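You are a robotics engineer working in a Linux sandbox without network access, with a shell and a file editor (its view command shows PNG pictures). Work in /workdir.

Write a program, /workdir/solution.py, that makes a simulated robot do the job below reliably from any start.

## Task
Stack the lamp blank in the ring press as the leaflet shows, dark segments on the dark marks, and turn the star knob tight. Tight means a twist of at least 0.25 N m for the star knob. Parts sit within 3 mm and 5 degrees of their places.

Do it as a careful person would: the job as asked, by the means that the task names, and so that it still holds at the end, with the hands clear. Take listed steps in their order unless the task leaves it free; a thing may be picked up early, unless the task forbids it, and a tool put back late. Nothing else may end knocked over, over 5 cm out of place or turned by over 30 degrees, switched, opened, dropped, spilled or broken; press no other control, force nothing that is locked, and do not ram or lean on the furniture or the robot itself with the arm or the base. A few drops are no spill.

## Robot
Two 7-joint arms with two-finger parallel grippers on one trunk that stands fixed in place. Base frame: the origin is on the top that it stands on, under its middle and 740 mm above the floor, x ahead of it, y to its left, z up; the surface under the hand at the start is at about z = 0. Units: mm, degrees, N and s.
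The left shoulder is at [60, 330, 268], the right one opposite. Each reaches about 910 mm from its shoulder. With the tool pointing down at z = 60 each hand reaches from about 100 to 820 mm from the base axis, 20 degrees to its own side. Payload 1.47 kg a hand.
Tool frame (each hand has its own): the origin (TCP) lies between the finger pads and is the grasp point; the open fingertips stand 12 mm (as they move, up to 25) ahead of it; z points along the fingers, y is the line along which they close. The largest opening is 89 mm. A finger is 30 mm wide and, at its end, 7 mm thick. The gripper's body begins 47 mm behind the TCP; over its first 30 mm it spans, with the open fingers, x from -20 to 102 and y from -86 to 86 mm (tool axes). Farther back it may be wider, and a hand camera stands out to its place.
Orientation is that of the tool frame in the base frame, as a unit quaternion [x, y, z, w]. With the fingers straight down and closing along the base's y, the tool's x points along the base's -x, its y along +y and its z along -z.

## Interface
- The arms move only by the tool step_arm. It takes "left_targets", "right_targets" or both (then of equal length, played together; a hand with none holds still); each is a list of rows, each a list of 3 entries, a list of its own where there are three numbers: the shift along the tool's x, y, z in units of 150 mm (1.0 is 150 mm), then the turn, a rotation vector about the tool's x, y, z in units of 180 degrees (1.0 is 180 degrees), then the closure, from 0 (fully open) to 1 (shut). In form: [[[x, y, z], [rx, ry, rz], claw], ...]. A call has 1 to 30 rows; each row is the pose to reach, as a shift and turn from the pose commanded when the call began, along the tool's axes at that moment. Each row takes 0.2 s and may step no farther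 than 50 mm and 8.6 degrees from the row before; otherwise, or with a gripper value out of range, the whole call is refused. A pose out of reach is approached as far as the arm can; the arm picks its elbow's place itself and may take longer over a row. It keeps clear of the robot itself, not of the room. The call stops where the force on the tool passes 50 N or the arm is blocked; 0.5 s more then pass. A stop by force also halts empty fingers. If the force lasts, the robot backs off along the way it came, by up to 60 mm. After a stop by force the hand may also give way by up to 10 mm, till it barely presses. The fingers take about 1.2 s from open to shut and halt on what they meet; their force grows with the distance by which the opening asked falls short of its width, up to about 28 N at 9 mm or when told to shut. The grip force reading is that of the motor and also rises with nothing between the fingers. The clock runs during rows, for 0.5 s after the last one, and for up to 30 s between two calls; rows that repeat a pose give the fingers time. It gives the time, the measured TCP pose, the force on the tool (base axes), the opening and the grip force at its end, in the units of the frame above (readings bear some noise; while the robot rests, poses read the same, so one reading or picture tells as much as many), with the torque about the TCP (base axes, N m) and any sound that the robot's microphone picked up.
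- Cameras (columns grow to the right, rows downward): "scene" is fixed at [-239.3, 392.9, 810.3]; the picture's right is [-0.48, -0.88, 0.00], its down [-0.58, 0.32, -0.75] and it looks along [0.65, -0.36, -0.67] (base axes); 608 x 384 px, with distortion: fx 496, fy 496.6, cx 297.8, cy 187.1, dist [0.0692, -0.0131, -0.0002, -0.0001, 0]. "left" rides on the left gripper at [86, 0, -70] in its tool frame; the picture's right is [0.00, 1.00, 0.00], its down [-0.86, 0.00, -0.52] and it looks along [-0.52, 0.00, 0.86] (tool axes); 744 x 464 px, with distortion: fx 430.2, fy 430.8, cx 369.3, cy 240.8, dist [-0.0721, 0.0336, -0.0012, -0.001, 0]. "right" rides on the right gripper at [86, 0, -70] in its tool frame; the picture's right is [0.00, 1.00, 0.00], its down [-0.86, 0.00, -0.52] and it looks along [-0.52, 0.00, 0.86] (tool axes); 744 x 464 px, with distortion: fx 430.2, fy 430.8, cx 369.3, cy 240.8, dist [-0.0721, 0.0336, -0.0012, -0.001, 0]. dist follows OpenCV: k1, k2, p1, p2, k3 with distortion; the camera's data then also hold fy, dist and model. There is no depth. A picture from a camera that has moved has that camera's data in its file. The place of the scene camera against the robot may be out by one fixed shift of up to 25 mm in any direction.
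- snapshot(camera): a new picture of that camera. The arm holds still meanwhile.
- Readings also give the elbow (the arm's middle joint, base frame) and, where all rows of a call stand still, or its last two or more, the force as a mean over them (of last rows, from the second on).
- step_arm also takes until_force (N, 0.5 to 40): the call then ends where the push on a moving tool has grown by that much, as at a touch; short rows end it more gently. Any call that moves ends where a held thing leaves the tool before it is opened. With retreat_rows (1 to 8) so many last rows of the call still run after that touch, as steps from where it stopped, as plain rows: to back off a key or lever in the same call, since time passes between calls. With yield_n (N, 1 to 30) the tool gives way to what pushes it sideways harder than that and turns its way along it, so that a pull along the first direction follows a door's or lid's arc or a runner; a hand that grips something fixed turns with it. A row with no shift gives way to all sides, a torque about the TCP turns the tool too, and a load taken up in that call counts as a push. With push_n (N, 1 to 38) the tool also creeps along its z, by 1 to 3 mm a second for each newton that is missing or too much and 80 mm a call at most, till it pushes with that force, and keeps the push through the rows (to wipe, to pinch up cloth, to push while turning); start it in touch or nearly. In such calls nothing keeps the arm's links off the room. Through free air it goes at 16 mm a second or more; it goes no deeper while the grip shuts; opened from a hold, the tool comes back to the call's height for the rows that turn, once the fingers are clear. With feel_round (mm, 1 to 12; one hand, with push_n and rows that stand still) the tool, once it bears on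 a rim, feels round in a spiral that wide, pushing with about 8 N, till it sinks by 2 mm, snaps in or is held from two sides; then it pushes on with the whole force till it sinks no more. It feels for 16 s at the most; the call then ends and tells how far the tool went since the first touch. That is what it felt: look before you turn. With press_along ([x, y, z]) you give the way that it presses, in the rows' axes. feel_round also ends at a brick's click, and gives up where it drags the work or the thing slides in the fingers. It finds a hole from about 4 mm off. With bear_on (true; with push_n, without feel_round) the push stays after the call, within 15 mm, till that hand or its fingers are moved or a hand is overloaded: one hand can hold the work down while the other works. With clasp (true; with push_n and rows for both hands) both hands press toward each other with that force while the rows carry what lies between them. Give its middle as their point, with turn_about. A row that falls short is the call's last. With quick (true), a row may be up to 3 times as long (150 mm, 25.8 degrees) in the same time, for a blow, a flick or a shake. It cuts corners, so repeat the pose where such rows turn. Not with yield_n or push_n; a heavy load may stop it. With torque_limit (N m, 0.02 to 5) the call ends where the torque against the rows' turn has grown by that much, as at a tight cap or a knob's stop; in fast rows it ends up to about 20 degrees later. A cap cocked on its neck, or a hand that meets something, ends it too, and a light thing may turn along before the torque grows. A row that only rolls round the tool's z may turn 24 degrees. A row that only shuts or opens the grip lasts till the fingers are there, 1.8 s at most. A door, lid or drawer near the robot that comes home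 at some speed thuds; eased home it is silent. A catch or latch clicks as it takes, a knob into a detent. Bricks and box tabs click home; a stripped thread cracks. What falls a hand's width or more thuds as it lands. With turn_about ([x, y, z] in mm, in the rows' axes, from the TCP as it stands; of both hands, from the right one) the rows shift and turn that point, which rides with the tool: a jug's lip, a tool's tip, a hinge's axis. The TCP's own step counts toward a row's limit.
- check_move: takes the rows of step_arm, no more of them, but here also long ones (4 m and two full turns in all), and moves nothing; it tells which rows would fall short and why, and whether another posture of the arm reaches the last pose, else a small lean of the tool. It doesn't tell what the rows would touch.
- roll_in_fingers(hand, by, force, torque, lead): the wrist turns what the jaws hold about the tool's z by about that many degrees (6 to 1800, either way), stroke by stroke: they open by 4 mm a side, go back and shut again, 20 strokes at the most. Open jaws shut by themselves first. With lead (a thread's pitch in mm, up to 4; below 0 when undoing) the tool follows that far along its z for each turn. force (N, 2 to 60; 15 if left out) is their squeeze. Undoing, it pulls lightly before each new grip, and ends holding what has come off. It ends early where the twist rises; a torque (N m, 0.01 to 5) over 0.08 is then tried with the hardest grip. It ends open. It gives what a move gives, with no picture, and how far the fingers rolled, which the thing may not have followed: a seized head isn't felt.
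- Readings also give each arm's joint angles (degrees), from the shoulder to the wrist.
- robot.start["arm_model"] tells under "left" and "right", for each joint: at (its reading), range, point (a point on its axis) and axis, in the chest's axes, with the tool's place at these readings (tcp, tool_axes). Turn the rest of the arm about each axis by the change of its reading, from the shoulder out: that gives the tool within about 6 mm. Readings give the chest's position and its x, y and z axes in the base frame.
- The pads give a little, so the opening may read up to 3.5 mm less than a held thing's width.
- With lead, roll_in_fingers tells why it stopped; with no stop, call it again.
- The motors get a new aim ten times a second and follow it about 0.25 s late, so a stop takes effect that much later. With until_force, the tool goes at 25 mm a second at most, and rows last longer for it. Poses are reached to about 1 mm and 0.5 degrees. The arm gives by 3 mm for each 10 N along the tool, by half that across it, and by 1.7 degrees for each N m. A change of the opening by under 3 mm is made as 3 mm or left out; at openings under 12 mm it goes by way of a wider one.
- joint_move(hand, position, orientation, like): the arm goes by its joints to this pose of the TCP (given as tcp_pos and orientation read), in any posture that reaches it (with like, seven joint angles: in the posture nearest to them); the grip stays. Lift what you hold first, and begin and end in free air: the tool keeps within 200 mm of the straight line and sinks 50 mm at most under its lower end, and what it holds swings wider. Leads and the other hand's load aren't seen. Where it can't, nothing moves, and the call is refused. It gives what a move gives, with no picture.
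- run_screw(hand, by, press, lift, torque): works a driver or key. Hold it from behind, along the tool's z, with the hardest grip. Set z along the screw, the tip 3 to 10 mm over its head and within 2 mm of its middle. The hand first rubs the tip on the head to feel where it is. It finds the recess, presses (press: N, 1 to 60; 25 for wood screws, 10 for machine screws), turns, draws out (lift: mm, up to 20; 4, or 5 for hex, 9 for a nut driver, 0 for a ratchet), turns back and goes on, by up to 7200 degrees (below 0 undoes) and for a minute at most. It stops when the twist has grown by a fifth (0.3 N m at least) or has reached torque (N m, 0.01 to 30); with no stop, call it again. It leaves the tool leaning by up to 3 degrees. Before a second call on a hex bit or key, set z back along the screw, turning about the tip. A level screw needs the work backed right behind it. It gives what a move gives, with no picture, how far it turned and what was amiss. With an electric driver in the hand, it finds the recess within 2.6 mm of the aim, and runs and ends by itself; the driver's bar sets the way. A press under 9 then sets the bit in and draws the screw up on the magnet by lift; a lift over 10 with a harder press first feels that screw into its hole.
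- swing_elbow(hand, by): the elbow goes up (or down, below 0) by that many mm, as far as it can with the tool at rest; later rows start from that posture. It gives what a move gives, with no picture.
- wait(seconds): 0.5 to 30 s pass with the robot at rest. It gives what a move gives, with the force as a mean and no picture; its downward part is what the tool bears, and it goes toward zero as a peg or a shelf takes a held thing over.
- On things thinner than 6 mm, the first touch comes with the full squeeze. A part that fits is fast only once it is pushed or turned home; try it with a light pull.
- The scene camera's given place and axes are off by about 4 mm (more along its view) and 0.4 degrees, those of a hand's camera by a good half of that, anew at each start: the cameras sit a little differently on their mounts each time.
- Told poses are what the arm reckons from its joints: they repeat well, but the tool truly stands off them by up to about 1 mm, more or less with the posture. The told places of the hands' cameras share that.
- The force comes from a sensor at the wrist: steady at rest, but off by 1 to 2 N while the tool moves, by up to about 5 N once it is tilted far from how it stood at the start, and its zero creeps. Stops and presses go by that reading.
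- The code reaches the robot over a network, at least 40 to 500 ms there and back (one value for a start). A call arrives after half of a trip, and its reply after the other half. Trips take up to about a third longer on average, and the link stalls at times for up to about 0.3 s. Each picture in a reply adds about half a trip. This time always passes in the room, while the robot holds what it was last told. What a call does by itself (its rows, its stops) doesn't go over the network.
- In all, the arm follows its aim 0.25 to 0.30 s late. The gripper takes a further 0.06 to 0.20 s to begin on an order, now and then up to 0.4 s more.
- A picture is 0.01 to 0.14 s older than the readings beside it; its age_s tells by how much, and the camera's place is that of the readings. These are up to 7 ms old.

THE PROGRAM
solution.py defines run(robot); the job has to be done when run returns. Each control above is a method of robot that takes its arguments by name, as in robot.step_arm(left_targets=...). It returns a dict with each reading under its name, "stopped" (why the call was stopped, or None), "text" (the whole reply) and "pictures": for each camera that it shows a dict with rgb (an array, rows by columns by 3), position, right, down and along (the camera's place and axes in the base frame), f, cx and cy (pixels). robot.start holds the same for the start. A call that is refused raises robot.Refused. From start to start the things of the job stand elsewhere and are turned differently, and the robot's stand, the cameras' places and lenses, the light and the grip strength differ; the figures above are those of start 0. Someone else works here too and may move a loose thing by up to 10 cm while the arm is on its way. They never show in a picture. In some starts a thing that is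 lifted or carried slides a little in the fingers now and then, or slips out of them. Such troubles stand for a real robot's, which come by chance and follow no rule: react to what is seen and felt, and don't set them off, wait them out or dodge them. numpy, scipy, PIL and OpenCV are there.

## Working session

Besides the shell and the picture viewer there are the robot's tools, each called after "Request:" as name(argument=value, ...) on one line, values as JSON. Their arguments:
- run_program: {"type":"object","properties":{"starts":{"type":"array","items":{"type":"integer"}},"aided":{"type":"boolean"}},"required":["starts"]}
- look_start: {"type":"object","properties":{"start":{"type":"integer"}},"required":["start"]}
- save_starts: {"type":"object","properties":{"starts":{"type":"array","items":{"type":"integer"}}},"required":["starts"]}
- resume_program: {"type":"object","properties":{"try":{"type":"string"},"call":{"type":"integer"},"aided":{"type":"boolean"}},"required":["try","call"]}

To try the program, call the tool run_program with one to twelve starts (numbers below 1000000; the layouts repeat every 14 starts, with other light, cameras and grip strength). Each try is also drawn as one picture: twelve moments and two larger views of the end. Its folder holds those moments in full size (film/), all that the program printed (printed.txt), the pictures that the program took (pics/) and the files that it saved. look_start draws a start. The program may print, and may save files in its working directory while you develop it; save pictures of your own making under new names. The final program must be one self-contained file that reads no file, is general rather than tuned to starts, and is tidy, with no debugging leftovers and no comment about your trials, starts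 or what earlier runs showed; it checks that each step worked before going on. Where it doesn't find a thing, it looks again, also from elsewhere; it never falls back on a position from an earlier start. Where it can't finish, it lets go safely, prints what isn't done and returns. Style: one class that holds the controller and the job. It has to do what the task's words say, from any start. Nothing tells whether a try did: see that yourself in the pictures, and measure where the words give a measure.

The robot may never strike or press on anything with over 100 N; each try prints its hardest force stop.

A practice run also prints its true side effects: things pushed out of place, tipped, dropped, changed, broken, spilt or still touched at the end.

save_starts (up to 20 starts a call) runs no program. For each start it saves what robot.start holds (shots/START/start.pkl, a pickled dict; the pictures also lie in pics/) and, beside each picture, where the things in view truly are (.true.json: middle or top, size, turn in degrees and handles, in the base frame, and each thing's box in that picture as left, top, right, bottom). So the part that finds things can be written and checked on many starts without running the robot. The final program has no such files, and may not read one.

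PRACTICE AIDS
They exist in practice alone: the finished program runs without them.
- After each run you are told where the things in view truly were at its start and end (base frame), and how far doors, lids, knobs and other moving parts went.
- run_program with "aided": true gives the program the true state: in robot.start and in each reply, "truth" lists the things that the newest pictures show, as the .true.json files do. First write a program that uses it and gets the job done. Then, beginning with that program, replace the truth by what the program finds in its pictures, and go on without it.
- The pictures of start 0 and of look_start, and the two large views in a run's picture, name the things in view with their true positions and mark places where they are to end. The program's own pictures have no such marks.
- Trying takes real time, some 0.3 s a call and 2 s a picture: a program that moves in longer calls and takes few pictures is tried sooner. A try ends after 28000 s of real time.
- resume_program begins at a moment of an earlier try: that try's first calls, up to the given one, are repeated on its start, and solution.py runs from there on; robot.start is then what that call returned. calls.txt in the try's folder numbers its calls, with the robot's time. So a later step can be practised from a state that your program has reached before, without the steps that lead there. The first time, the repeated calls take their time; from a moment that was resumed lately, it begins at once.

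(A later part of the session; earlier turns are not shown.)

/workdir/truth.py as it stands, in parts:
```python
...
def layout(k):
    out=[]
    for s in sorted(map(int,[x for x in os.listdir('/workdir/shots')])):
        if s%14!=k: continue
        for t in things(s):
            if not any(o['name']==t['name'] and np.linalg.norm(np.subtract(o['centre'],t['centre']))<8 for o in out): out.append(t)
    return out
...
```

View /workdir/pics/a.png

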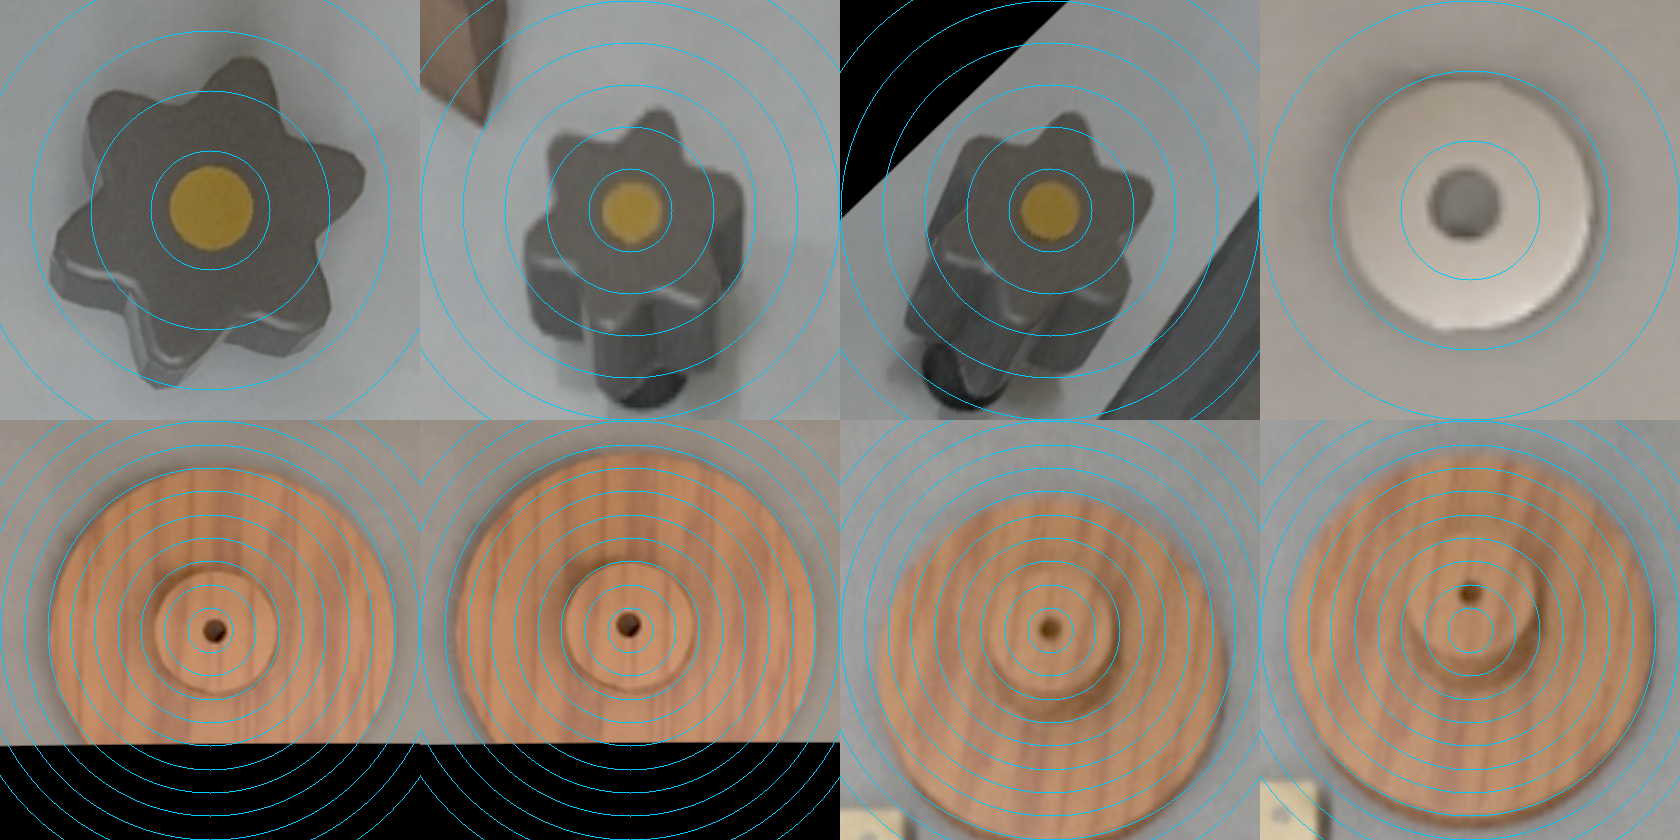

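```bash
cd /workdir; ls; cat kin.py; cat ov.py; cat cam.py; cat devlib.py
```

```text
__pycache__
cam.py
carve.py
devlib.py
kin.py
lay.py
meas.py
ov.py
pics
runs
shots
solution.py
start0
truth.py
import numpy as np
LIM=np.array([[-175,175],[-116,118],[-175,175],[-3,181],[-175,175],[-95,178],[-175,175]],float)
SH={'left':np.array([60,330,268.]),'right':np.array([60,-330,268.])}
SG={'left':np.array([-1,1,-1,1,-1,1,-1.]),'right':np.ones(7)}
UP=np.array([52.5,0,293]);FO=np.array([-77.5,0,342.5]);HA=np.array([-76,0,246.8])
def rz(a):
    a=np.radians(a);c,s=np.cos(a),np.sin(a);o=np.zeros_like(c)
    return np.stack([c,-s,o,s,c,o,o,o,o+1],-1).reshape(np.shape(c)+(3,3))
def ry(a):
    a=np.radians(a);c,s=np.cos(a),np.sin(a);o=np.zeros_like(c)
    return np.stack([c,o,s,o,o+1,o,-s,o,c],-1).reshape(np.shape(c)+(3,3))
def rx(a):
    a=np.radians(a);c,s=np.cos(a),np.sin(a);o=np.zeros_like(c)
    return np.stack([o+1,o,o,o,c,-s,o,s,c],-1).reshape(np.shape(c)+(3,3))
def frames(h,q):
    t=np.asarray(q,float)*SG[h]
    R1=rz(t[...,0]);R2=R1@ry(t[...,1]);R3=R2@rz(t[...,2]);R4=R3@ry(t[...,3]);R5=R4@rz(t[...,4]);R6=R5@ry(t[...,5]);R7=R6@rz(t[...,6]+180)
    S=SH[h]+0*t[...,:3];E=S+R3@UP;W=E+R4@FO;T=W+R6@HA
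    return np.stack([S,S,E,E,W,W,T],-2),np.stack([R1,R2,R3,R4,R5,R6,R7],-3)
def wrap(a): return (a+180)%360-180
def ik(h,p,R,t7=None,margin=3):
    t7=np.arange(-174,175,2.) if t7 is None else t7
    R6=R@rz(-t7-180); v=np.einsum('nij,ni->nj',R6,SH[h]-p+R6@HA)
    a,b=np.linalg.norm(UP),np.linalg.norm(FO)
    c=((v*v).sum(1)-a*a-b*b)/(2*a*b); ok=np.abs(c)<1
    t7,R6,v,c=t7[ok],R6[ok],v[ok],c[ok]
    t4=np.degrees(np.arccos(c)+np.arctan2(UP[0],UP[2])-np.arctan2(FO[0],FO[2]))
    u=-(FO+ry(-t4)@UP); c=u[:,2]/np.hypot(v[:,0],v[:,2]); ok=np.abs(c)<1
    t7,R6,v,c,t4,u=(np.concatenate([x[ok]]*2) for x in(t7,R6,v,c,t4,u))
    t6=np.degrees(np.arccos(c)*np.repeat([1,-1],ok.sum())-np.arctan2(v[:,0],v[:,2])); t6=(t6+140)%360-140
    w=np.einsum('nij,nj->ni',ry(t6),v); t5=np.degrees(np.arctan2(0,u[:,0])-np.arctan2(w[:,1],w[:,0]))
    R3=R6@ry(-t6)@rz(-t5)@ry(-t4)
    t2=np.degrees(np.arccos(np.clip(R3[:,2,2],-1,1)));t1=np.degrees(np.arctan2(R3[:,1,2],R3[:,0,2]));t3=np.degrees(np.arctan2(R3[:,2,1],-R3[:,2,0]))
    t=np.vstack([np.c_[t1,t2,wrap(t3),t4,wrap(t5),t6,t7],np.c_[wrap(t1+180),-t2,wrap(t3+180),t4,wrap(t5),t6,t7]])*SG[h]
    return t[((t>LIM[:,0]+margin)&(t<LIM[:,1]-margin)).all(1)]
from cam import *; import kin
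ARM=np.array([
 (0,0,0,-215,58),(0,0,0,-150,55),(0,0,0,-80,55),(0,0,0,0,56),(0,0,-45,0,54),
 (1,0,-95,0,60),(1,0,-100,55,54),(1,0,-95,105,54),(1,0,-45,105,52),(1,0,0,105,56),(1,0,0,165,50),
 (2,-52,0,-85,48),(2,-42,-5,-42,50),(2,0,0,0,50),
 (3,0,62,0,54),(3,-40,68,45,46),(3,-77,60,92,52),(3,-77,0,95,50),(3,-77,0,150,46),
 (4,0,0,-150,46),(4,0,25,-100,42),(4,0,50,-52,38),(4,0,48,0,44),
 (5,0,0,0,44),(5,-40,0,5,48),(5,-76,0,0,50),(5,-76,0,50,44),(5,-76,0,90,42)],float)
def sph(h,q):
    P,R=kin.frames(h,q); L=ARM[:,0].astype(int); v=ARM[:,1:4]*[1,1 if h=='left' else -1,1]
    return P[...,L,:]+np.einsum('...nij,nj->...ni',R[...,L,:,:],v),ARM[:,4]
def draw(c,qs,k=1):
    im=cv2.resize(c.rgb,None,fx=k,fy=k); m=np.zeros(im.shape[:2],np.uint8)
    for h,q in qs.items():
        C,r=sph(h,q); uv=c.proj(C); d=(C-c.p)@c.R[:,2]
        for u,rr,dd in zip(uv,r,d):
            if u[0]>-1e3: cv2.circle(m,(int(u[0]*k),int(u[1]*k)),int(rr/dd*c.K[0,0]*k),255,-1)
    cv2.drawContours(im,cv2.findContours(m,cv2.RETR_LIST,cv2.CHAIN_APPROX_NONE)[0],-1,(255,0,0),1); return im
if __name__=='__main__':
    ims=[]
    for n,q in [('h',[54.1,-33.5,-16.7,125.7,-9.2,86.7,-139.4]),('i',[59.8,-36.8,-47.2,96.5,-27.7,108.4,-170]),('j',[59.8,-36.8,-47.2,96.5,-27.7,108.4,-170])]:
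        ims.append(cv2.resize(draw(snap(f'runs/005_start8/snap_{n}.pkl'),{'left':q})[::-1,::-1],(608,384)))
    for s in [1,2,8,9,6,31]:
        st=pickle.load(open(f'shots/{s}/start.pkl','rb')); ims.append(draw(Cam(st['pictures']['scene']),{h:st[h+'_joint angles'] for h in kin.SH}))
    save('a',grid(ims,3))
    for q in ([56.7,-25.2,-7.5,126.1,-19.5,90.7,-68.6],[47.7,-22.1,-10.1,99.5,-4.4,102,-143],[55.3,-17.3,-16.6,101.6,-5.0,95.1,-141.0],[52.8,-15.2,-5.1,124.5,-19.9,92.3,-39.0]):
        C,r=sph('right',q); print((C[:,1]-r).min(),(C[:,1]-r).argmin())
    c=snap('runs/005_start8/snap_k.pkl'); c2=snap('runs/005_start8/snap_j.pkl');c3=snap('runs/005_start8/snap_i.pkl')
    for cc,pts in ((c,[(397,0),(397,100)]),(c2,[(1085-744,0),(1122-744,455)]),(c3,[(55,0),(52,60),(88,460)])):
        for u,v in pts:
            r=cc.ray([[743-u,463-v]])[0]; print(cc.p+r*(-cc.p[1]/r[1]))
import numpy as np,cv2,json,pickle
class Cam:
    def __init__(s,d):
        s.rgb=d.get('rgb'); s.p=np.array(d['position'],float)
        R=np.array([d['right'],d['down'],d['along']],float).T; u,_,vt=np.linalg.svd(R); s.R=u@vt
        s.K=np.array([[d['f'],0,d['cx']],[0,d['fy'],d['cy']],[0,0,1]]); s.d=np.array(d['dist'],float)
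    def proj(s,P):
        q=(np.asarray(P,float)-s.p)@s.R; x=q[...,0]/q[...,2]; y=q[...,1]/q[...,2]; r=x*x+y*y; k1,k2,p1,p2,k3=s.d
        g=1+k1*r+k2*r*r
        uv=np.stack([(x*g+2*p1*x*y+p2*(r+2*x*x))*s.K[0,0]+s.K[0,2],(y*g+p1*(r+2*y*y)+2*p2*x*y)*s.K[1,1]+s.K[1,2]],-1)
        uv[(q[...,2]<1)|(r>1.6)]=-1e4
        return uv
    def ray(s,uv):
        n=cv2.undistortPoints(np.asarray(uv,float).reshape(-1,1,2),s.K,s.d).reshape(-1,2)
        return np.c_[n,np.ones(len(n))]@s.R.T
    def plane(s,uv,z):
        r=s.ray(uv); return s.p+r*((z-s.p[2])/r[:,2:3])
    def ortho(s,x0,x1,y0,y1,res,z=0):
        X,Y=np.meshgrid(np.arange(x1,x0,-res),np.arange(y1,y0,-res),indexing='ij')
        uv=s.proj(np.stack([X,Y,X*0+z],-1)).astype(np.float32)
        return cv2.remap(s.rgb,uv[...,0],uv[...,1],cv2.INTER_LINEAR)
def load(base):
    d=json.load(open(base+'.json')); d['rgb']=cv2.imread(base+'.png')[...,::-1].copy(); return Cam(d)
def save(n,rgb): cv2.imwrite('/workdir/pics/'+n+'.png',np.ascontiguousarray(rgb[...,::-1]))
def grid(ims,n):
    ims=list(ims)+[np.zeros_like(ims[0])]*(-len(ims)%n); return np.vstack([np.hstack(ims[i:i+n]) for i in range(0,len(ims),n)])
def snap(path,cam=None):
    o=pickle.load(open(path,'rb')); c=Cam(next(iter(o['pictures'].values()))); c.o=o; return c
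import numpy as np, cv2, pickle, os
from scipy.spatial.transform import Rotation as Rot
def down(yaw):
    return Rot.from_euler('z',yaw,degrees=True).as_matrix()@np.array([[-1,0,0],[0,1,0],[0,0,-1.]])
class Dev:
    def __init__(s,robot):
        s.r=robot; s.last=robot.start
        s.p={h:np.array(s.last[h+'_tcp_pos'],float) for h in('left','right')}
        s.R={h:Rot.from_quat(s.last[h+'_orientation']).as_matrix() for h in('left','right')}
        s.c={h:max(0,1-s.last[h+'_opening']/89) for h in('left','right')}; s.n=0
    def rows(s,h,p,R,c,step=45,ang=8):
        d=s.R[h].T@(np.array(p,float)-s.p[h]); w=Rot.from_matrix(s.R[h].T@R).as_rotvec(degrees=True)
        n=max(1,int(np.ceil(max(np.linalg.norm(d)/step,np.linalg.norm(w)/ang))))
        return [[list(d*k/n/150),list(w*k/n/180),c] for k in range(1,n+1)]
    def move(s,h,p=None,R=None,c=None,step=45,ang=8,hold=0,**kw):
        p=s.p[h] if p is None else np.array(p,float); R=s.R[h] if R is None else R; c=s.c[h] if c is None else c
        rows=s.rows(h,p,R,c,step,ang); rows+=[rows[-1]]*hold
        assert len(rows)<=30,len(rows)
        o=s.r.step_arm(**{h+'_targets':rows},**kw); s.last=o
        s.p[h],s.R[h],s.c[h]=p,R,c
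        m=np.array(o[h+'_tcp_pos']); Rm=Rot.from_quat(o[h+'_orientation']).as_matrix()
        print(h,'t',o['t'],'to',p.round(1),'err',(m-p).round(1),Rot.from_matrix(Rm@R.T).as_rotvec(degrees=True).round(2),'F',o[h+'_wrist_force'],'T',o[h+'_wrist_torque'],'op',o[h+'_opening'],o[h+'_grip_force'],'J',o[h+'_joint angles'],o['stopped'],list(o.get('pictures',{})))
        if o['stopped']: s.p[h],s.R[h]=m,Rm; print(o['text'])
        return o
    def snap(s,cam,name=None):
        o=s.r.snapshot(camera=cam); s.n+=1
        pickle.dump(o,open(f'snap_{name or s.n}.pkl','wb')); return o
import kin
def jm(s,h,p,R,ref=None,w=np.array([1,2,1,1,1,1,.2])):
    Q=kin.ik(h,np.array(p,float),R); ref=np.array(s.last[h+'_joint angles'] if ref is None else ref)
    q=Q[(((Q-ref)*w)**2).sum(1).argmin()]
    try: o=s.r.joint_move(hand=h,position=list(map(float,p)),orientation=list(Rot.from_matrix(R).as_quat()),like=list(q))
    except s.r.Refused as e: print('REFUSED',e); return
    s.last=o; s.p[h],s.R[h]=np.array(p,float),R
    m=np.array(o[h+'_tcp_pos']); Rm=Rot.from_quat(o[h+'_orientation']).as_matrix()
    print('JM',h,'t',o['t'],'err',(m-p).round(1),Rot.from_matrix(Rm@R.T).as_rotvec(degrees=True).round(2),'q',q.round(1),'dq',(o[h+'_joint angles']-q).round(1),o['stopped'],[l for l in o['text'].split('\n') if not l.startswith(('left_','right_','chest','t:'))])
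    return o
Dev.jm=jm
np.set_printoptions(suppress=True,linewidth=200)
```

```bash
cd /workdir; cat solution.py; cat lay.py truth.py meas.py; python3 -c "
from truth import layout
for k in range(14):
    print(k, layout(k))
" | cut -c1-600 | head -30
```

```text
import sys,time; sys.path.insert(0,'/workdir')
from devlib import *
def run(robot):
    d=Dev(robot); out=[]; t0=time.time()
    def rec(pic,h): out.append(dict(pic=pic,hand=h,q={k:d.last[k+'_joint angles'] for k in kin.SH},op={k:d.last[k+'_opening'] for k in kin.SH},pose=(d.last[h+'_tcp_pos'],d.last[h+'_orientation'])))
    for h in kin.SH: rec(robot.start['pictures'][h],h)
    for h in kin.SH:
        q=np.array(d.last[h+'_joint angles']); a=[x for x in kin.wrap(q[6]+np.array([90,180,270.]))]
        for x in sorted(a,key=lambda x:abs(x-q[6])):
            q[6]=np.clip(x,-155,155); P,R=kin.frames(h,q)
            o=robot.joint_move(hand=h,position=list(P[-1]),orientation=list(Rot.from_matrix(R[-1]).as_quat()),like=list(q)); d.last=o
            print(o['t'],(o[h+'_joint angles']-q).round(1),o['stopped'],round(time.time()-t0,1))
            rec(robot.snapshot(camera=h)['pictures'][h],h)
    pickle.dump(out,open('views.pkl','wb'))
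import json,pickle,cv2,numpy as np,sys
def things(s):
    out=[]
    for c in ['scene','left','right']:
        for t in json.load(open(f'shots/{s}/pics/000_{c}.true.json'))['things']:
            if not any(o['name']==t['name'] and o['centre']==t['centre'] for o in out): out.append(t)
    return out
if __name__=='__main__':
  ims=[]
  for s in range(14):
    T=things(s); st=pickle.load(open(f'shots/{s}/start.pkl','rb'))
    im=np.full((460,460,3),255,np.uint8)
    P=lambda x,y:(int(230-y*0.33),int(360-x*0.33))
    for t in T:
        x,y,z=t['centre'];a,b,_=t['size']
        col={'dark':(20,40,80),'pale':(100,200,230),'shou':(0,100,220),'larg':(0,200,200),'midd':(0,0,255),'smal':(60,60,120),'thic':(128,128,128),'star':(0,0,0),'leaf':(200,100,0)}.get(t['name'][:4],(0,255,0))
        if t['name'][:4] in('dark','pale','leaf') or col==(0,255,0):
            r=np.radians(t['yaw']);c,sn=np.cos(r),np.sin(r)
            pts=[P(x+c*u*a/2-sn*v*b/2,y+sn*u*a/2+c*v*b/2) for u,v in[(-1,-1),(1,-1),(1,1),(-1,1)]]
            cv2.polylines(im,[np.array(pts)],True,col,2)
        else: cv2.circle(im,P(x,y),int(a/2*.33),col,-1)
    for h in['left','right']:
        p=st['arm_model'][h]['point'][0]; c=st['chest position']
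        cv2.circle(im,P(p[0]+c[0],p[1]+c[1]),20,(0,160,0),2)
        q=st[h+'_tcp_pos']; cv2.drawMarker(im,P(q[0],q[1]),(0,160,0))
    cv2.drawMarker(im,P(0,0),(255,0,255))
    cv2.putText(im,f'{s} n={len(T)}',(5,20),0,.6,(0,0,0)); cv2.rectangle(im,(0,0),(459,459),(0,0,0))
    ims.append(im)
    print(s,st['left_tcp_pos'],st['left_orientation'],st['right_tcp_pos'],st['right_orientation'],st['chest position'],st['arm_model']['left']['point'][0],[ (t['name'],t['centre'],t['yaw']) for t in T if t['name']=='leaflet'], {t['name'] for t in T if t['name'][:4] not in('dark','pale','shou','larg','midd','smal','thic','star','leaf')})
  ims+=[np.zeros_like(ims[0])]*2
  cv2.imwrite('pics/lay.png',np.vstack([np.hstack(ims[i:i+4]) for i in range(0,16,4)]))
from lay import things
import os,numpy as np
def layout(k):
    out=[]
    for s in sorted(map(int,[x for x in os.listdir('/workdir/shots')])):
        if s%14!=k: continue
        for t in things(s):
            if not any(o['name']==t['name'] and np.linalg.norm(np.subtract(o['centre'],t['centre']))<8 for o in out): out.append(t)
    return out
if __name__=='__main__':
  for k in range(14):
    T=layout(k); print(k,len(T),end=': ')
    for t in T:
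        if t['name']=='leaflet': continue
        x,y,z=t['centre']; dl=np.hypot(x-60,y-330); dr=np.hypot(x-60,y+330)
        if min(dl,dr)>690 or min(dl,dr)<230 or np.hypot(x,y)<170 or x<60: print(f"{t['name'][:5]}({x:.0f},{y:.0f}) L{dl:.0f} R{dr:.0f}",end='; ')
    print()
from cam import *; import kin,copy
from scipy.optimize import least_squares
from scipy.spatial.transform import Rotation as Rot
from scipy.ndimage import map_coordinates
np.set_printoptions(precision=2,suppress=True,linewidth=160)
V=[snap(f'runs/006_start0/snap_p{i}.pkl') for i in range(8)]
V+=[load(f'runs/004_start0/pics/{n}_left') for n in ['012','015','017','020','022','000']]
for c in V: c.L=cv2.GaussianBlur(c.rgb.astype(np.float32),(0,0),.6); c.p0,c.R0=c.p,c.R
def poly(P,n,e=.12):
    t=np.linspace(e,1-e,n)[:,None]; A=np.array(P,float); B=np.roll(A,-1,0)
    return np.concatenate([a+(b-a)*t for a,b in zip(A,B)]),np.repeat(B-A,n,0)
T=np.tan(np.pi/8)
def octa(a,z): return [kin.rz(45*k)@[a,-a*T,z] for k in range(8)]
def model(x):
    cx,cy,yaw,zp,ai,ao,ins=x[:7]; R=kin.rz(yaw); out=[]
    for k in range(4):
        P,D=poly([[ai,-(ai*T-ins),zp],[ao,-(ao*T-ins),zp],[ao,ao*T-ins,zp],[ai,ai*T-ins,zp]],8); out.append((P@kin.rz(90*k).T,D@kin.rz(90*k).T))
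    P=np.concatenate([o[0] for o in out])@R.T+[cx,cy,0]; D=np.concatenate([o[1] for o in out])@R.T
    return P,D/np.linalg.norm(D,axis=1,keepdims=True)
def setcam(c,e): c.p=c.p0+c.R0@e[:3]; c.R=c.R0@Rot.from_rotvec(e[3:6],degrees=True).as_matrix()
def find(c,P,D,w,ch=None):
    u=c.proj(P); t=c.proj(P+D*.5)-u; t/=np.linalg.norm(t,axis=1,keepdims=True)+1e-9; n=np.c_[t[:,1],-t[:,0]]
    s=np.arange(-w,w+.01,.25); q=u[:,None]+n[:,None]*s[None,:,None]
    pr=np.stack([map_coordinates(c.L[...,k],[q[...,1],q[...,0]],order=1) for k in range(3)],-1)
    g=pr[:,4:]-pr[:,:-4]
    g=-g.sum(2) if ch is None else np.abs(g@ch)
    i=g.argmax(1).clip(1,g.shape[1]-2); r=np.arange(len(P)); a,b,d=g[r,i-1],g[r,i],g[r,i+1]
    off=s[2:-2][i]+.25*np.clip(.5*(a-d)/(a-2*b+d-1e-9),-1,1)
    return u+n*off[:,None],n,b
x=np.array([496,68,0,16,47,73,2,0,0,0,0,0,0.])
c=V[0]; print(c.plane([[190+335*.4,60+505*.4]],16))
x[:2]=c.plane([[190+335*.4,60+505*.4]],16)[0,:2]
x[2:7]=[0,18,47,73,2]
for w in (8,6,4,3,2.5,2.5,2,2):
    P,D=model(x); obs=[]
    for c in V: setcam(c,x[7:]); u,n,b=find(c,P,D,w); obs.append((u,n,b>30))
    def f(x,parts=False):
        P,_=model(x); r=[]
        for c,(u,n,ok) in zip(V,obs): setcam(c,x[7:]); r.append(((c.proj(P)-u)*n).sum(1)[ok])
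        return r if parts else np.concatenate(r+[x[7:10]*1,x[10:]*2])
    x=least_squares(f,x,loss='cauchy',f_scale=.7).x; print(x,[(len(r),np.median(abs(r)).round(2)) for r in f(x,True)] if 0 else np.array([np.median(abs(r)) for r in f(x,True)]))
for c in V: setcam(c,x[7:])
def fitring(fn,x0,ch,name,ws=(3,2,1.5)):
    y=np.array(x0,float); R=kin.rz(x[2])
    def m(y):
        P,D=fn(y); return P@R.T+[x[0],x[1],0],D@R.T/np.linalg.norm(D,axis=1,keepdims=True)
    for w in ws:
        P,D=m(y); obs=[find(c,P,D,w,ch) for c in V]
        r=least_squares(lambda y:np.concatenate([((c.proj(m(y)[0])-u)*n).sum(1)[b>8] for c,(u,n,b) in zip(V,obs)]),y,loss='cauchy',f_scale=.4); y=r.x
    print(name,y,np.median(abs(r.fun)))
B=np.array([0,0,1.])
fitring(lambda y:poly(octa(*y),8),[43.5,x[3]+7],B,'hub')
fitring(lambda y:poly(octa(*y),8),[77,x[3]+7],B,'fence in')
fitring(lambda y:poly(octa(*y),8),[90,x[3]+7],B,'fence out')
fitring(lambda y:poly([kin.rz(90*k)@[y[0],-y[0],y[1]] for k in range(4)],16),[105,x[3]],np.array([1,0,-1.]),'plate',(6,3,2))
def tri(obs):
    A=0;b=0
    for c,uv in obs:
        r=c.ray([uv])[0]; r/=np.linalg.norm(r); M=np.eye(3)-np.outer(r,r); A=A+M;b=b+M@c.p
    return np.linalg.solve(A,b)
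print('rod',tri([(V[0],(190+238.5*.4-.3,60+551*.4-.3)),(V[5],(150+(1314-900)*420/900-.3,40+874*420/900-.3))]))
print('rod dia',np.diff(V[0].plane([[190+210*.4,60+551*.4],[190+266*.4,60+551*.4]],160),axis=0),np.diff(V[5].plane([[150+394*420/900,40+860*420/900],[150+436*420/900,40+860*420/900]],157),axis=0))
c=V[5];print('hole',np.diff(c.plane([[150+760*420/900,40+722*420/900],[150+785*420/900,40+722*420/900]],20),axis=0))
0 [{'name': 'dark segment', 'centre': [429.0, 258.0, 13.0], 'size': [62.0, 30.0, 26.0], 'yaw': -126.0, 'tilt': 0, 'foot_top_z': [0.0, 26.0], 'box': [168, 254, 199, 276]}, {'name': 'pale segment', 'centre': [274.0, 136.0, 13.0], 'size': [62.0, 30.0, 26.0], 'yaw': 121.0, 'tilt': 0, 'foot_top_z': [0.0, 26.0], 'box': [258, 278, 285, 310]}, {'name': 'dark segment', 'centre': [799.0, 140.0, 13.0], 'size': [62.0, 30.0, 26.0], 'yaw': -124.0, 'tilt': 0, 'foot_top_z': [0.0, 26.0], 'box': [168, 143, 193, 159]}, {'name': 'pale segment', 'centre': [174.0, 127.0, 13.0], 'size': [62.0, 30.0, 26.0], 'yaw': -2
1 [{'name': 'dark segment', 'centre': [213.0, -369.0, 13.0], 'size': [62.0, 30.0, 26.0], 'yaw': -159.0, 'tilt': 0, 'foot_top_z': [0.0, 26.0], 'box': [354, 199, 371, 219]}, {'name': 'pale segment', 'centre': [40.0, -450.0, 13.0], 'size': [62.0, 30.0, 26.0], 'yaw': -45.0, 'tilt': 0, 'foot_top_z': [0.0, 26.0], 'box': [331, 252, 356, 267]}, {'name': 'dark segment', 'centre': [200.0, 58.0, 13.0], 'size': [62.0, 30.0, 26.0], 'yaw': -143.0, 'tilt': 0, 'foot_top_z': [0.0, 26.0], 'box': [253, 138, 265, 155]}, {'name': 'pale segment', 'centre': [332.0, -221.0, 13.0], 'size': [62.0, 30.0, 26.0], 'yaw': 8
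2 [{'name': 'dark segment', 'centre': [200.0, 302.0, 13.0], 'size': [62.0, 30.0, 26.0], 'yaw': 84.0, 'tilt': 0, 'foot_top_z': [0.0, 26.0], 'box': [249, 190, 265, 203]}, {'name': 'pale segment', 'centre': [92.0, -38.0, 13.0], 'size': [62.0, 30.0, 26.0], 'yaw': -10.0, 'tilt': 0, 'foot_top_z': [0.0, 26.0], 'box': [334, 226, 348, 244]}, {'name': 'dark segment', 'centre': [417.0, 12.0, 13.0], 'size': [62.0, 30.0, 26.0], 'yaw': 81.0, 'tilt': 0, 'foot_top_z': [0.0, 26.0], 'box': [341, 172, 356, 184]}, {'name': 'pale segment', 'centre': [254.0, -121.0, 13.0], 'size': [62.0, 30.0, 26.0], 'yaw': 141.0, 
3 [{'name': 'dark segment', 'centre': [589.0, 152.0, 13.0], 'size': [62.0, 30.0, 26.0], 'yaw': -39.0, 'tilt': 0, 'foot_top_z': [0.0, 26.0], 'box': [273, 233, 295, 248]}, {'name': 'pale segment', 'centre': [223.0, 1.0, 13.0], 'size': [62.0, 30.0, 26.0], 'yaw': -7.0, 'tilt': 0, 'foot_top_z': [0.0, 26.0], 'box': [333, 143, 351, 160]}, {'name': 'dark segment', 'centre': [840.0, 77.0, 13.0], 'size': [62.0, 30.0, 26.0], 'yaw': 23.0, 'tilt': 0, 'foot_top_z': [0.0, 26.0], 'box': [173, 260, 197, 285]}, {'name': 'pale segment', 'centre': [33.0, 121.0, 13.0], 'size': [62.0, 30.0, 26.0], 'yaw': 54.0, 'til
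4 [{'name': 'dark segment', 'centre': [618.0, 169.0, 13.0], 'size': [62.0, 30.0, 26.0], 'yaw': -86.0, 'tilt': 0, 'foot_top_z': [0.0, 26.0], 'box': [217, 165, 240, 183]}, {'name': 'pale segment', 'centre': [150.0, 244.0, 13.0], 'size': [62.0, 30.0, 26.0], 'yaw': 84.0, 'tilt': 0, 'foot_top_z': [0.0, 26.0], 'box': [218, 325, 251, 349]}, {'name': 'dark segment', 'centre': [388.0, 239.0, 13.0], 'size': [62.0, 30.0, 26.0], 'yaw': -23.0, 'tilt': 0, 'foot_top_z': [0.0, 26.0], 'box': [207, 231, 226, 259]}, {'name': 'pale segment', 'centre': [492.0, -110.0, 13.0], 'size': [62.0, 30.0, 26.0], 'yaw': 176.
5 [{'name': 'dark segment', 'centre': [848.0, 115.0, 13.0], 'size': [62.0, 30.0, 26.0], 'yaw': 171.0, 'tilt': 0, 'foot_top_z': [0.0, 26.0], 'box': [241, 293, 263, 317]}, {'name': 'pale segment', 'centre': [192.0, 296.0, 13.0], 'size': [62.0, 30.0, 26.0], 'yaw': -145.0, 'tilt': 0, 'foot_top_z': [0.0, 26.0], 'box': [395, 146, 410, 164]}, {'name': 'dark segment', 'centre': [603.0, 88.0, 13.0], 'size': [62.0, 30.0, 26.0], 'yaw': -94.0, 'tilt': 0, 'foot_top_z': [0.0, 26.0], 'box': [280, 215, 299, 233]}, {'name': 'pale segment', 'centre': [77.0, 132.0, 13.0], 'size': [62.0, 30.0, 26.0], 'yaw': 118.0
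6 [{'name': 'dark segment', 'centre': [277.0, 650.0, 13.0], 'size': [62.0, 30.0, 26.0], 'yaw': 168.0, 'tilt': 0, 'foot_top_z': [0.0, 26.0], 'box': [202, 252, 220, 270]}, {'name': 'pale segment', 'centre': [479.0, -157.0, 13.0], 'size': [62.0, 30.0, 26.0], 'yaw': 133.0, 'tilt': 0, 'foot_top_z': [0.0, 26.0], 'box': [288, 42, 298, 60]}, {'name': 'dark segment', 'centre': [509.0, 218.0, 13.0], 'size': [62.0, 30.0, 26.0], 'yaw': -169.0, 'tilt': 0, 'foot_top_z': [0.0, 26.0], 'box': [221, 117, 238, 131]}, {'name': 'pale segment', 'centre': [220.0, 17.0, 13.0], 'size': [62.0, 30.0, 26.0], 'yaw': 34.0,
7 [{'name': 'dark segment', 'centre': [261.0, -73.0, 13.0], 'size': [62.0, 30.0, 26.0], 'yaw': -93.0, 'tilt': 0, 'foot_top_z': [0.0, 26.0], 'box': [242, 105, 260, 122]}, {'name': 'pale segment', 'centre': [705.0, -105.0, 13.0], 'size': [62.0, 30.0, 26.0], 'yaw': -110.0, 'tilt': 0, 'foot_top_z': [0.0, 26.0], 'box': [347, 179, 367, 198]}, {'name': 'dark segment', 'centre': [190.0, -182.0, 13.0], 'size': [62.0, 30.0, 26.0], 'yaw': -33.0, 'tilt': 0, 'foot_top_z': [0.0, 26.0], 'box': [208, 117, 222, 136]}, {'name': 'pale segment', 'centre': [745.0, -336.0, 13.0], 'size': [62.0, 30.0, 26.0], 'yaw': 
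8 [{'name': 'dark segment', 'centre': [124.0, 513.0, 13.0], 'size': [62.0, 30.0, 26.0], 'yaw': 142.0, 'tilt': 0, 'foot_top_z': [0.0, 26.0], 'box': [170, 212, 187, 232]}, {'name': 'dark segment', 'centre': [244.0, 604.0, 13.0], 'size': [62.0, 30.0, 26.0], 'yaw': 92.0, 'tilt': 0, 'foot_top_z': [0.0, 26.0], 'box': [119, 186, 143, 203]}, {'name': 'pale segment', 'centre': [187.0, -40.0, 13.0], 'size': [62.0, 30.0, 26.0], 'yaw': -178.0, 'tilt': 0, 'foot_top_z': [0.0, 26.0], 'box': [342, 122, 360, 143]}, {'name': 'dark segment', 'centre': [-72.0, 485.0, 13.0], 'size': [62.0, 30.0, 26.0], 'yaw': 123.
9 [{'name': 'dark segment', 'centre': [852.0, 283.0, 13.0], 'size': [62.0, 30.0, 26.0], 'yaw': -82.0, 'tilt': 0, 'foot_top_z': [0.0, 26.0], 'box': [214, 102, 233, 119]}, {'name': 'pale segment', 'centre': [278.0, -38.0, 13.0], 'size': [62.0, 30.0, 26.0], 'yaw': -33.0, 'tilt': 0, 'foot_top_z': [0.0, 26.0], 'box': [389, 216, 403, 239]}, {'name': 'dark segment', 'centre': [536.0, -166.0, 13.0], 'size': [62.0, 30.0, 26.0], 'yaw': 133.0, 'tilt': 0, 'foot_top_z': [0.0, 26.0], 'box': [385, 131, 401, 151]}, {'name': 'pale segment', 'centre': [439.0, -85.0, 13.0], 'size': [62.0, 30.0, 26.0], 'yaw': 10.
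10 [{'name': 'dark segment', 'centre': [455.0, -147.0, 13.0], 'size': [62.0, 30.0, 26.0], 'yaw': 38.0, 'tilt': 0, 'foot_top_z': [0.0, 26.0], 'box': [225, 143, 236, 162]}, {'name': 'pale segment', 'centre': [534.0, 194.0, 13.0], 'size': [62.0, 30.0, 26.0], 'yaw': -22.0, 'tilt': 0, 'foot_top_z': [0.0, 26.0], 'box': [300, 203, 320, 224]}, {'name': 'dark segment', 'centre': [627.0, 199.0, 13.0], 'size': [62.0, 30.0, 26.0], 'yaw': -109.0, 'tilt': 0, 'foot_top_z': [0.0, 26.0], 'box': [288, 228, 308, 250]}, {'name': 'pale segment', 'centre': [285.0, 130.0, 13.0], 'size': [62.0, 30.0, 26.0], 'yaw': -5
11 [{'name': 'dark segment', 'centre': [658.0, 98.0, 13.0], 'size': [62.0, 30.0, 26.0], 'yaw': 169.0, 'tilt': 0, 'foot_top_z': [0.0, 26.0], 'box': [254, 199, 274, 218]}, {'name': 'pale segment', 'centre': [168.0, 293.0, 13.0], 'size': [62.0, 30.0, 26.0], 'yaw': -19.0, 'tilt': 0, 'foot_top_z': [0.0, 26.0], 'box': [405, 150, 425, 167]}, {'name': 'dark segment', 'centre': [717.0, 197.0, 13.0], 'size': [62.0, 30.0, 26.0], 'yaw': 149.0, 'tilt': 0, 'foot_top_z': [0.0, 26.0], 'box': [257, 234, 280, 250]}, {'name': 'pale segment', 'centre': [274.0, 81.0, 13.0], 'size': [62.0, 30.0, 26.0], 'yaw': -84.0
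12 [{'name': 'dark segment', 'centre': [406.0, -228.0, 13.0], 'size': [62.0, 30.0, 26.0], 'yaw': 120.0, 'tilt': 0, 'foot_top_z': [0.0, 26.0], 'box': [222, 194, 245, 215]}, {'name': 'pale segment', 'centre': [606.0, -12.0, 13.0], 'size': [62.0, 30.0, 26.0], 'yaw': -95.0, 'tilt': 0, 'foot_top_z': [0.0, 26.0], 'box': [316, 240, 342, 259]}, {'name': 'dark segment', 'centre': [158.0, -143.0, 13.0], 'size': [62.0, 30.0, 26.0], 'yaw': 60.0, 'tilt': 0, 'foot_top_z': [0.0, 26.0], 'box': [243, 142, 262, 156]}, {'name': 'pale segment', 'centre': [486.0, 147.0, 13.0], 'size': [62.0, 30.0, 26.0], 'yaw': 44
13 [{'name': 'dark segment', 'centre': [656.0, 79.0, 13.0], 'size': [62.0, 30.0, 26.0], 'yaw': 160.0, 'tilt': 0, 'foot_top_z': [0.0, 26.0], 'box': [223, 223, 247, 245]}, {'name': 'pale segment', 'centre': [192.0, -129.0, 13.0], 'size': [62.0, 30.0, 26.0], 'yaw': -95.0, 'tilt': 0, 'foot_top_z': [0.0, 26.0], 'box': [270, 82, 287, 100]}, {'name': 'dark segment', 'centre': [796.0, 255.0, 13.0], 'size': [62.0, 30.0, 26.0], 'yaw': -111.0, 'tilt': 0, 'foot_top_z': [0.0, 26.0], 'box': [243, 303, 266, 332]}, {'name': 'pale segment', 'centre': [484.0, 247.0, 13.0], 'size': [62.0, 30.0, 26.0], 'yaw': 11.
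```

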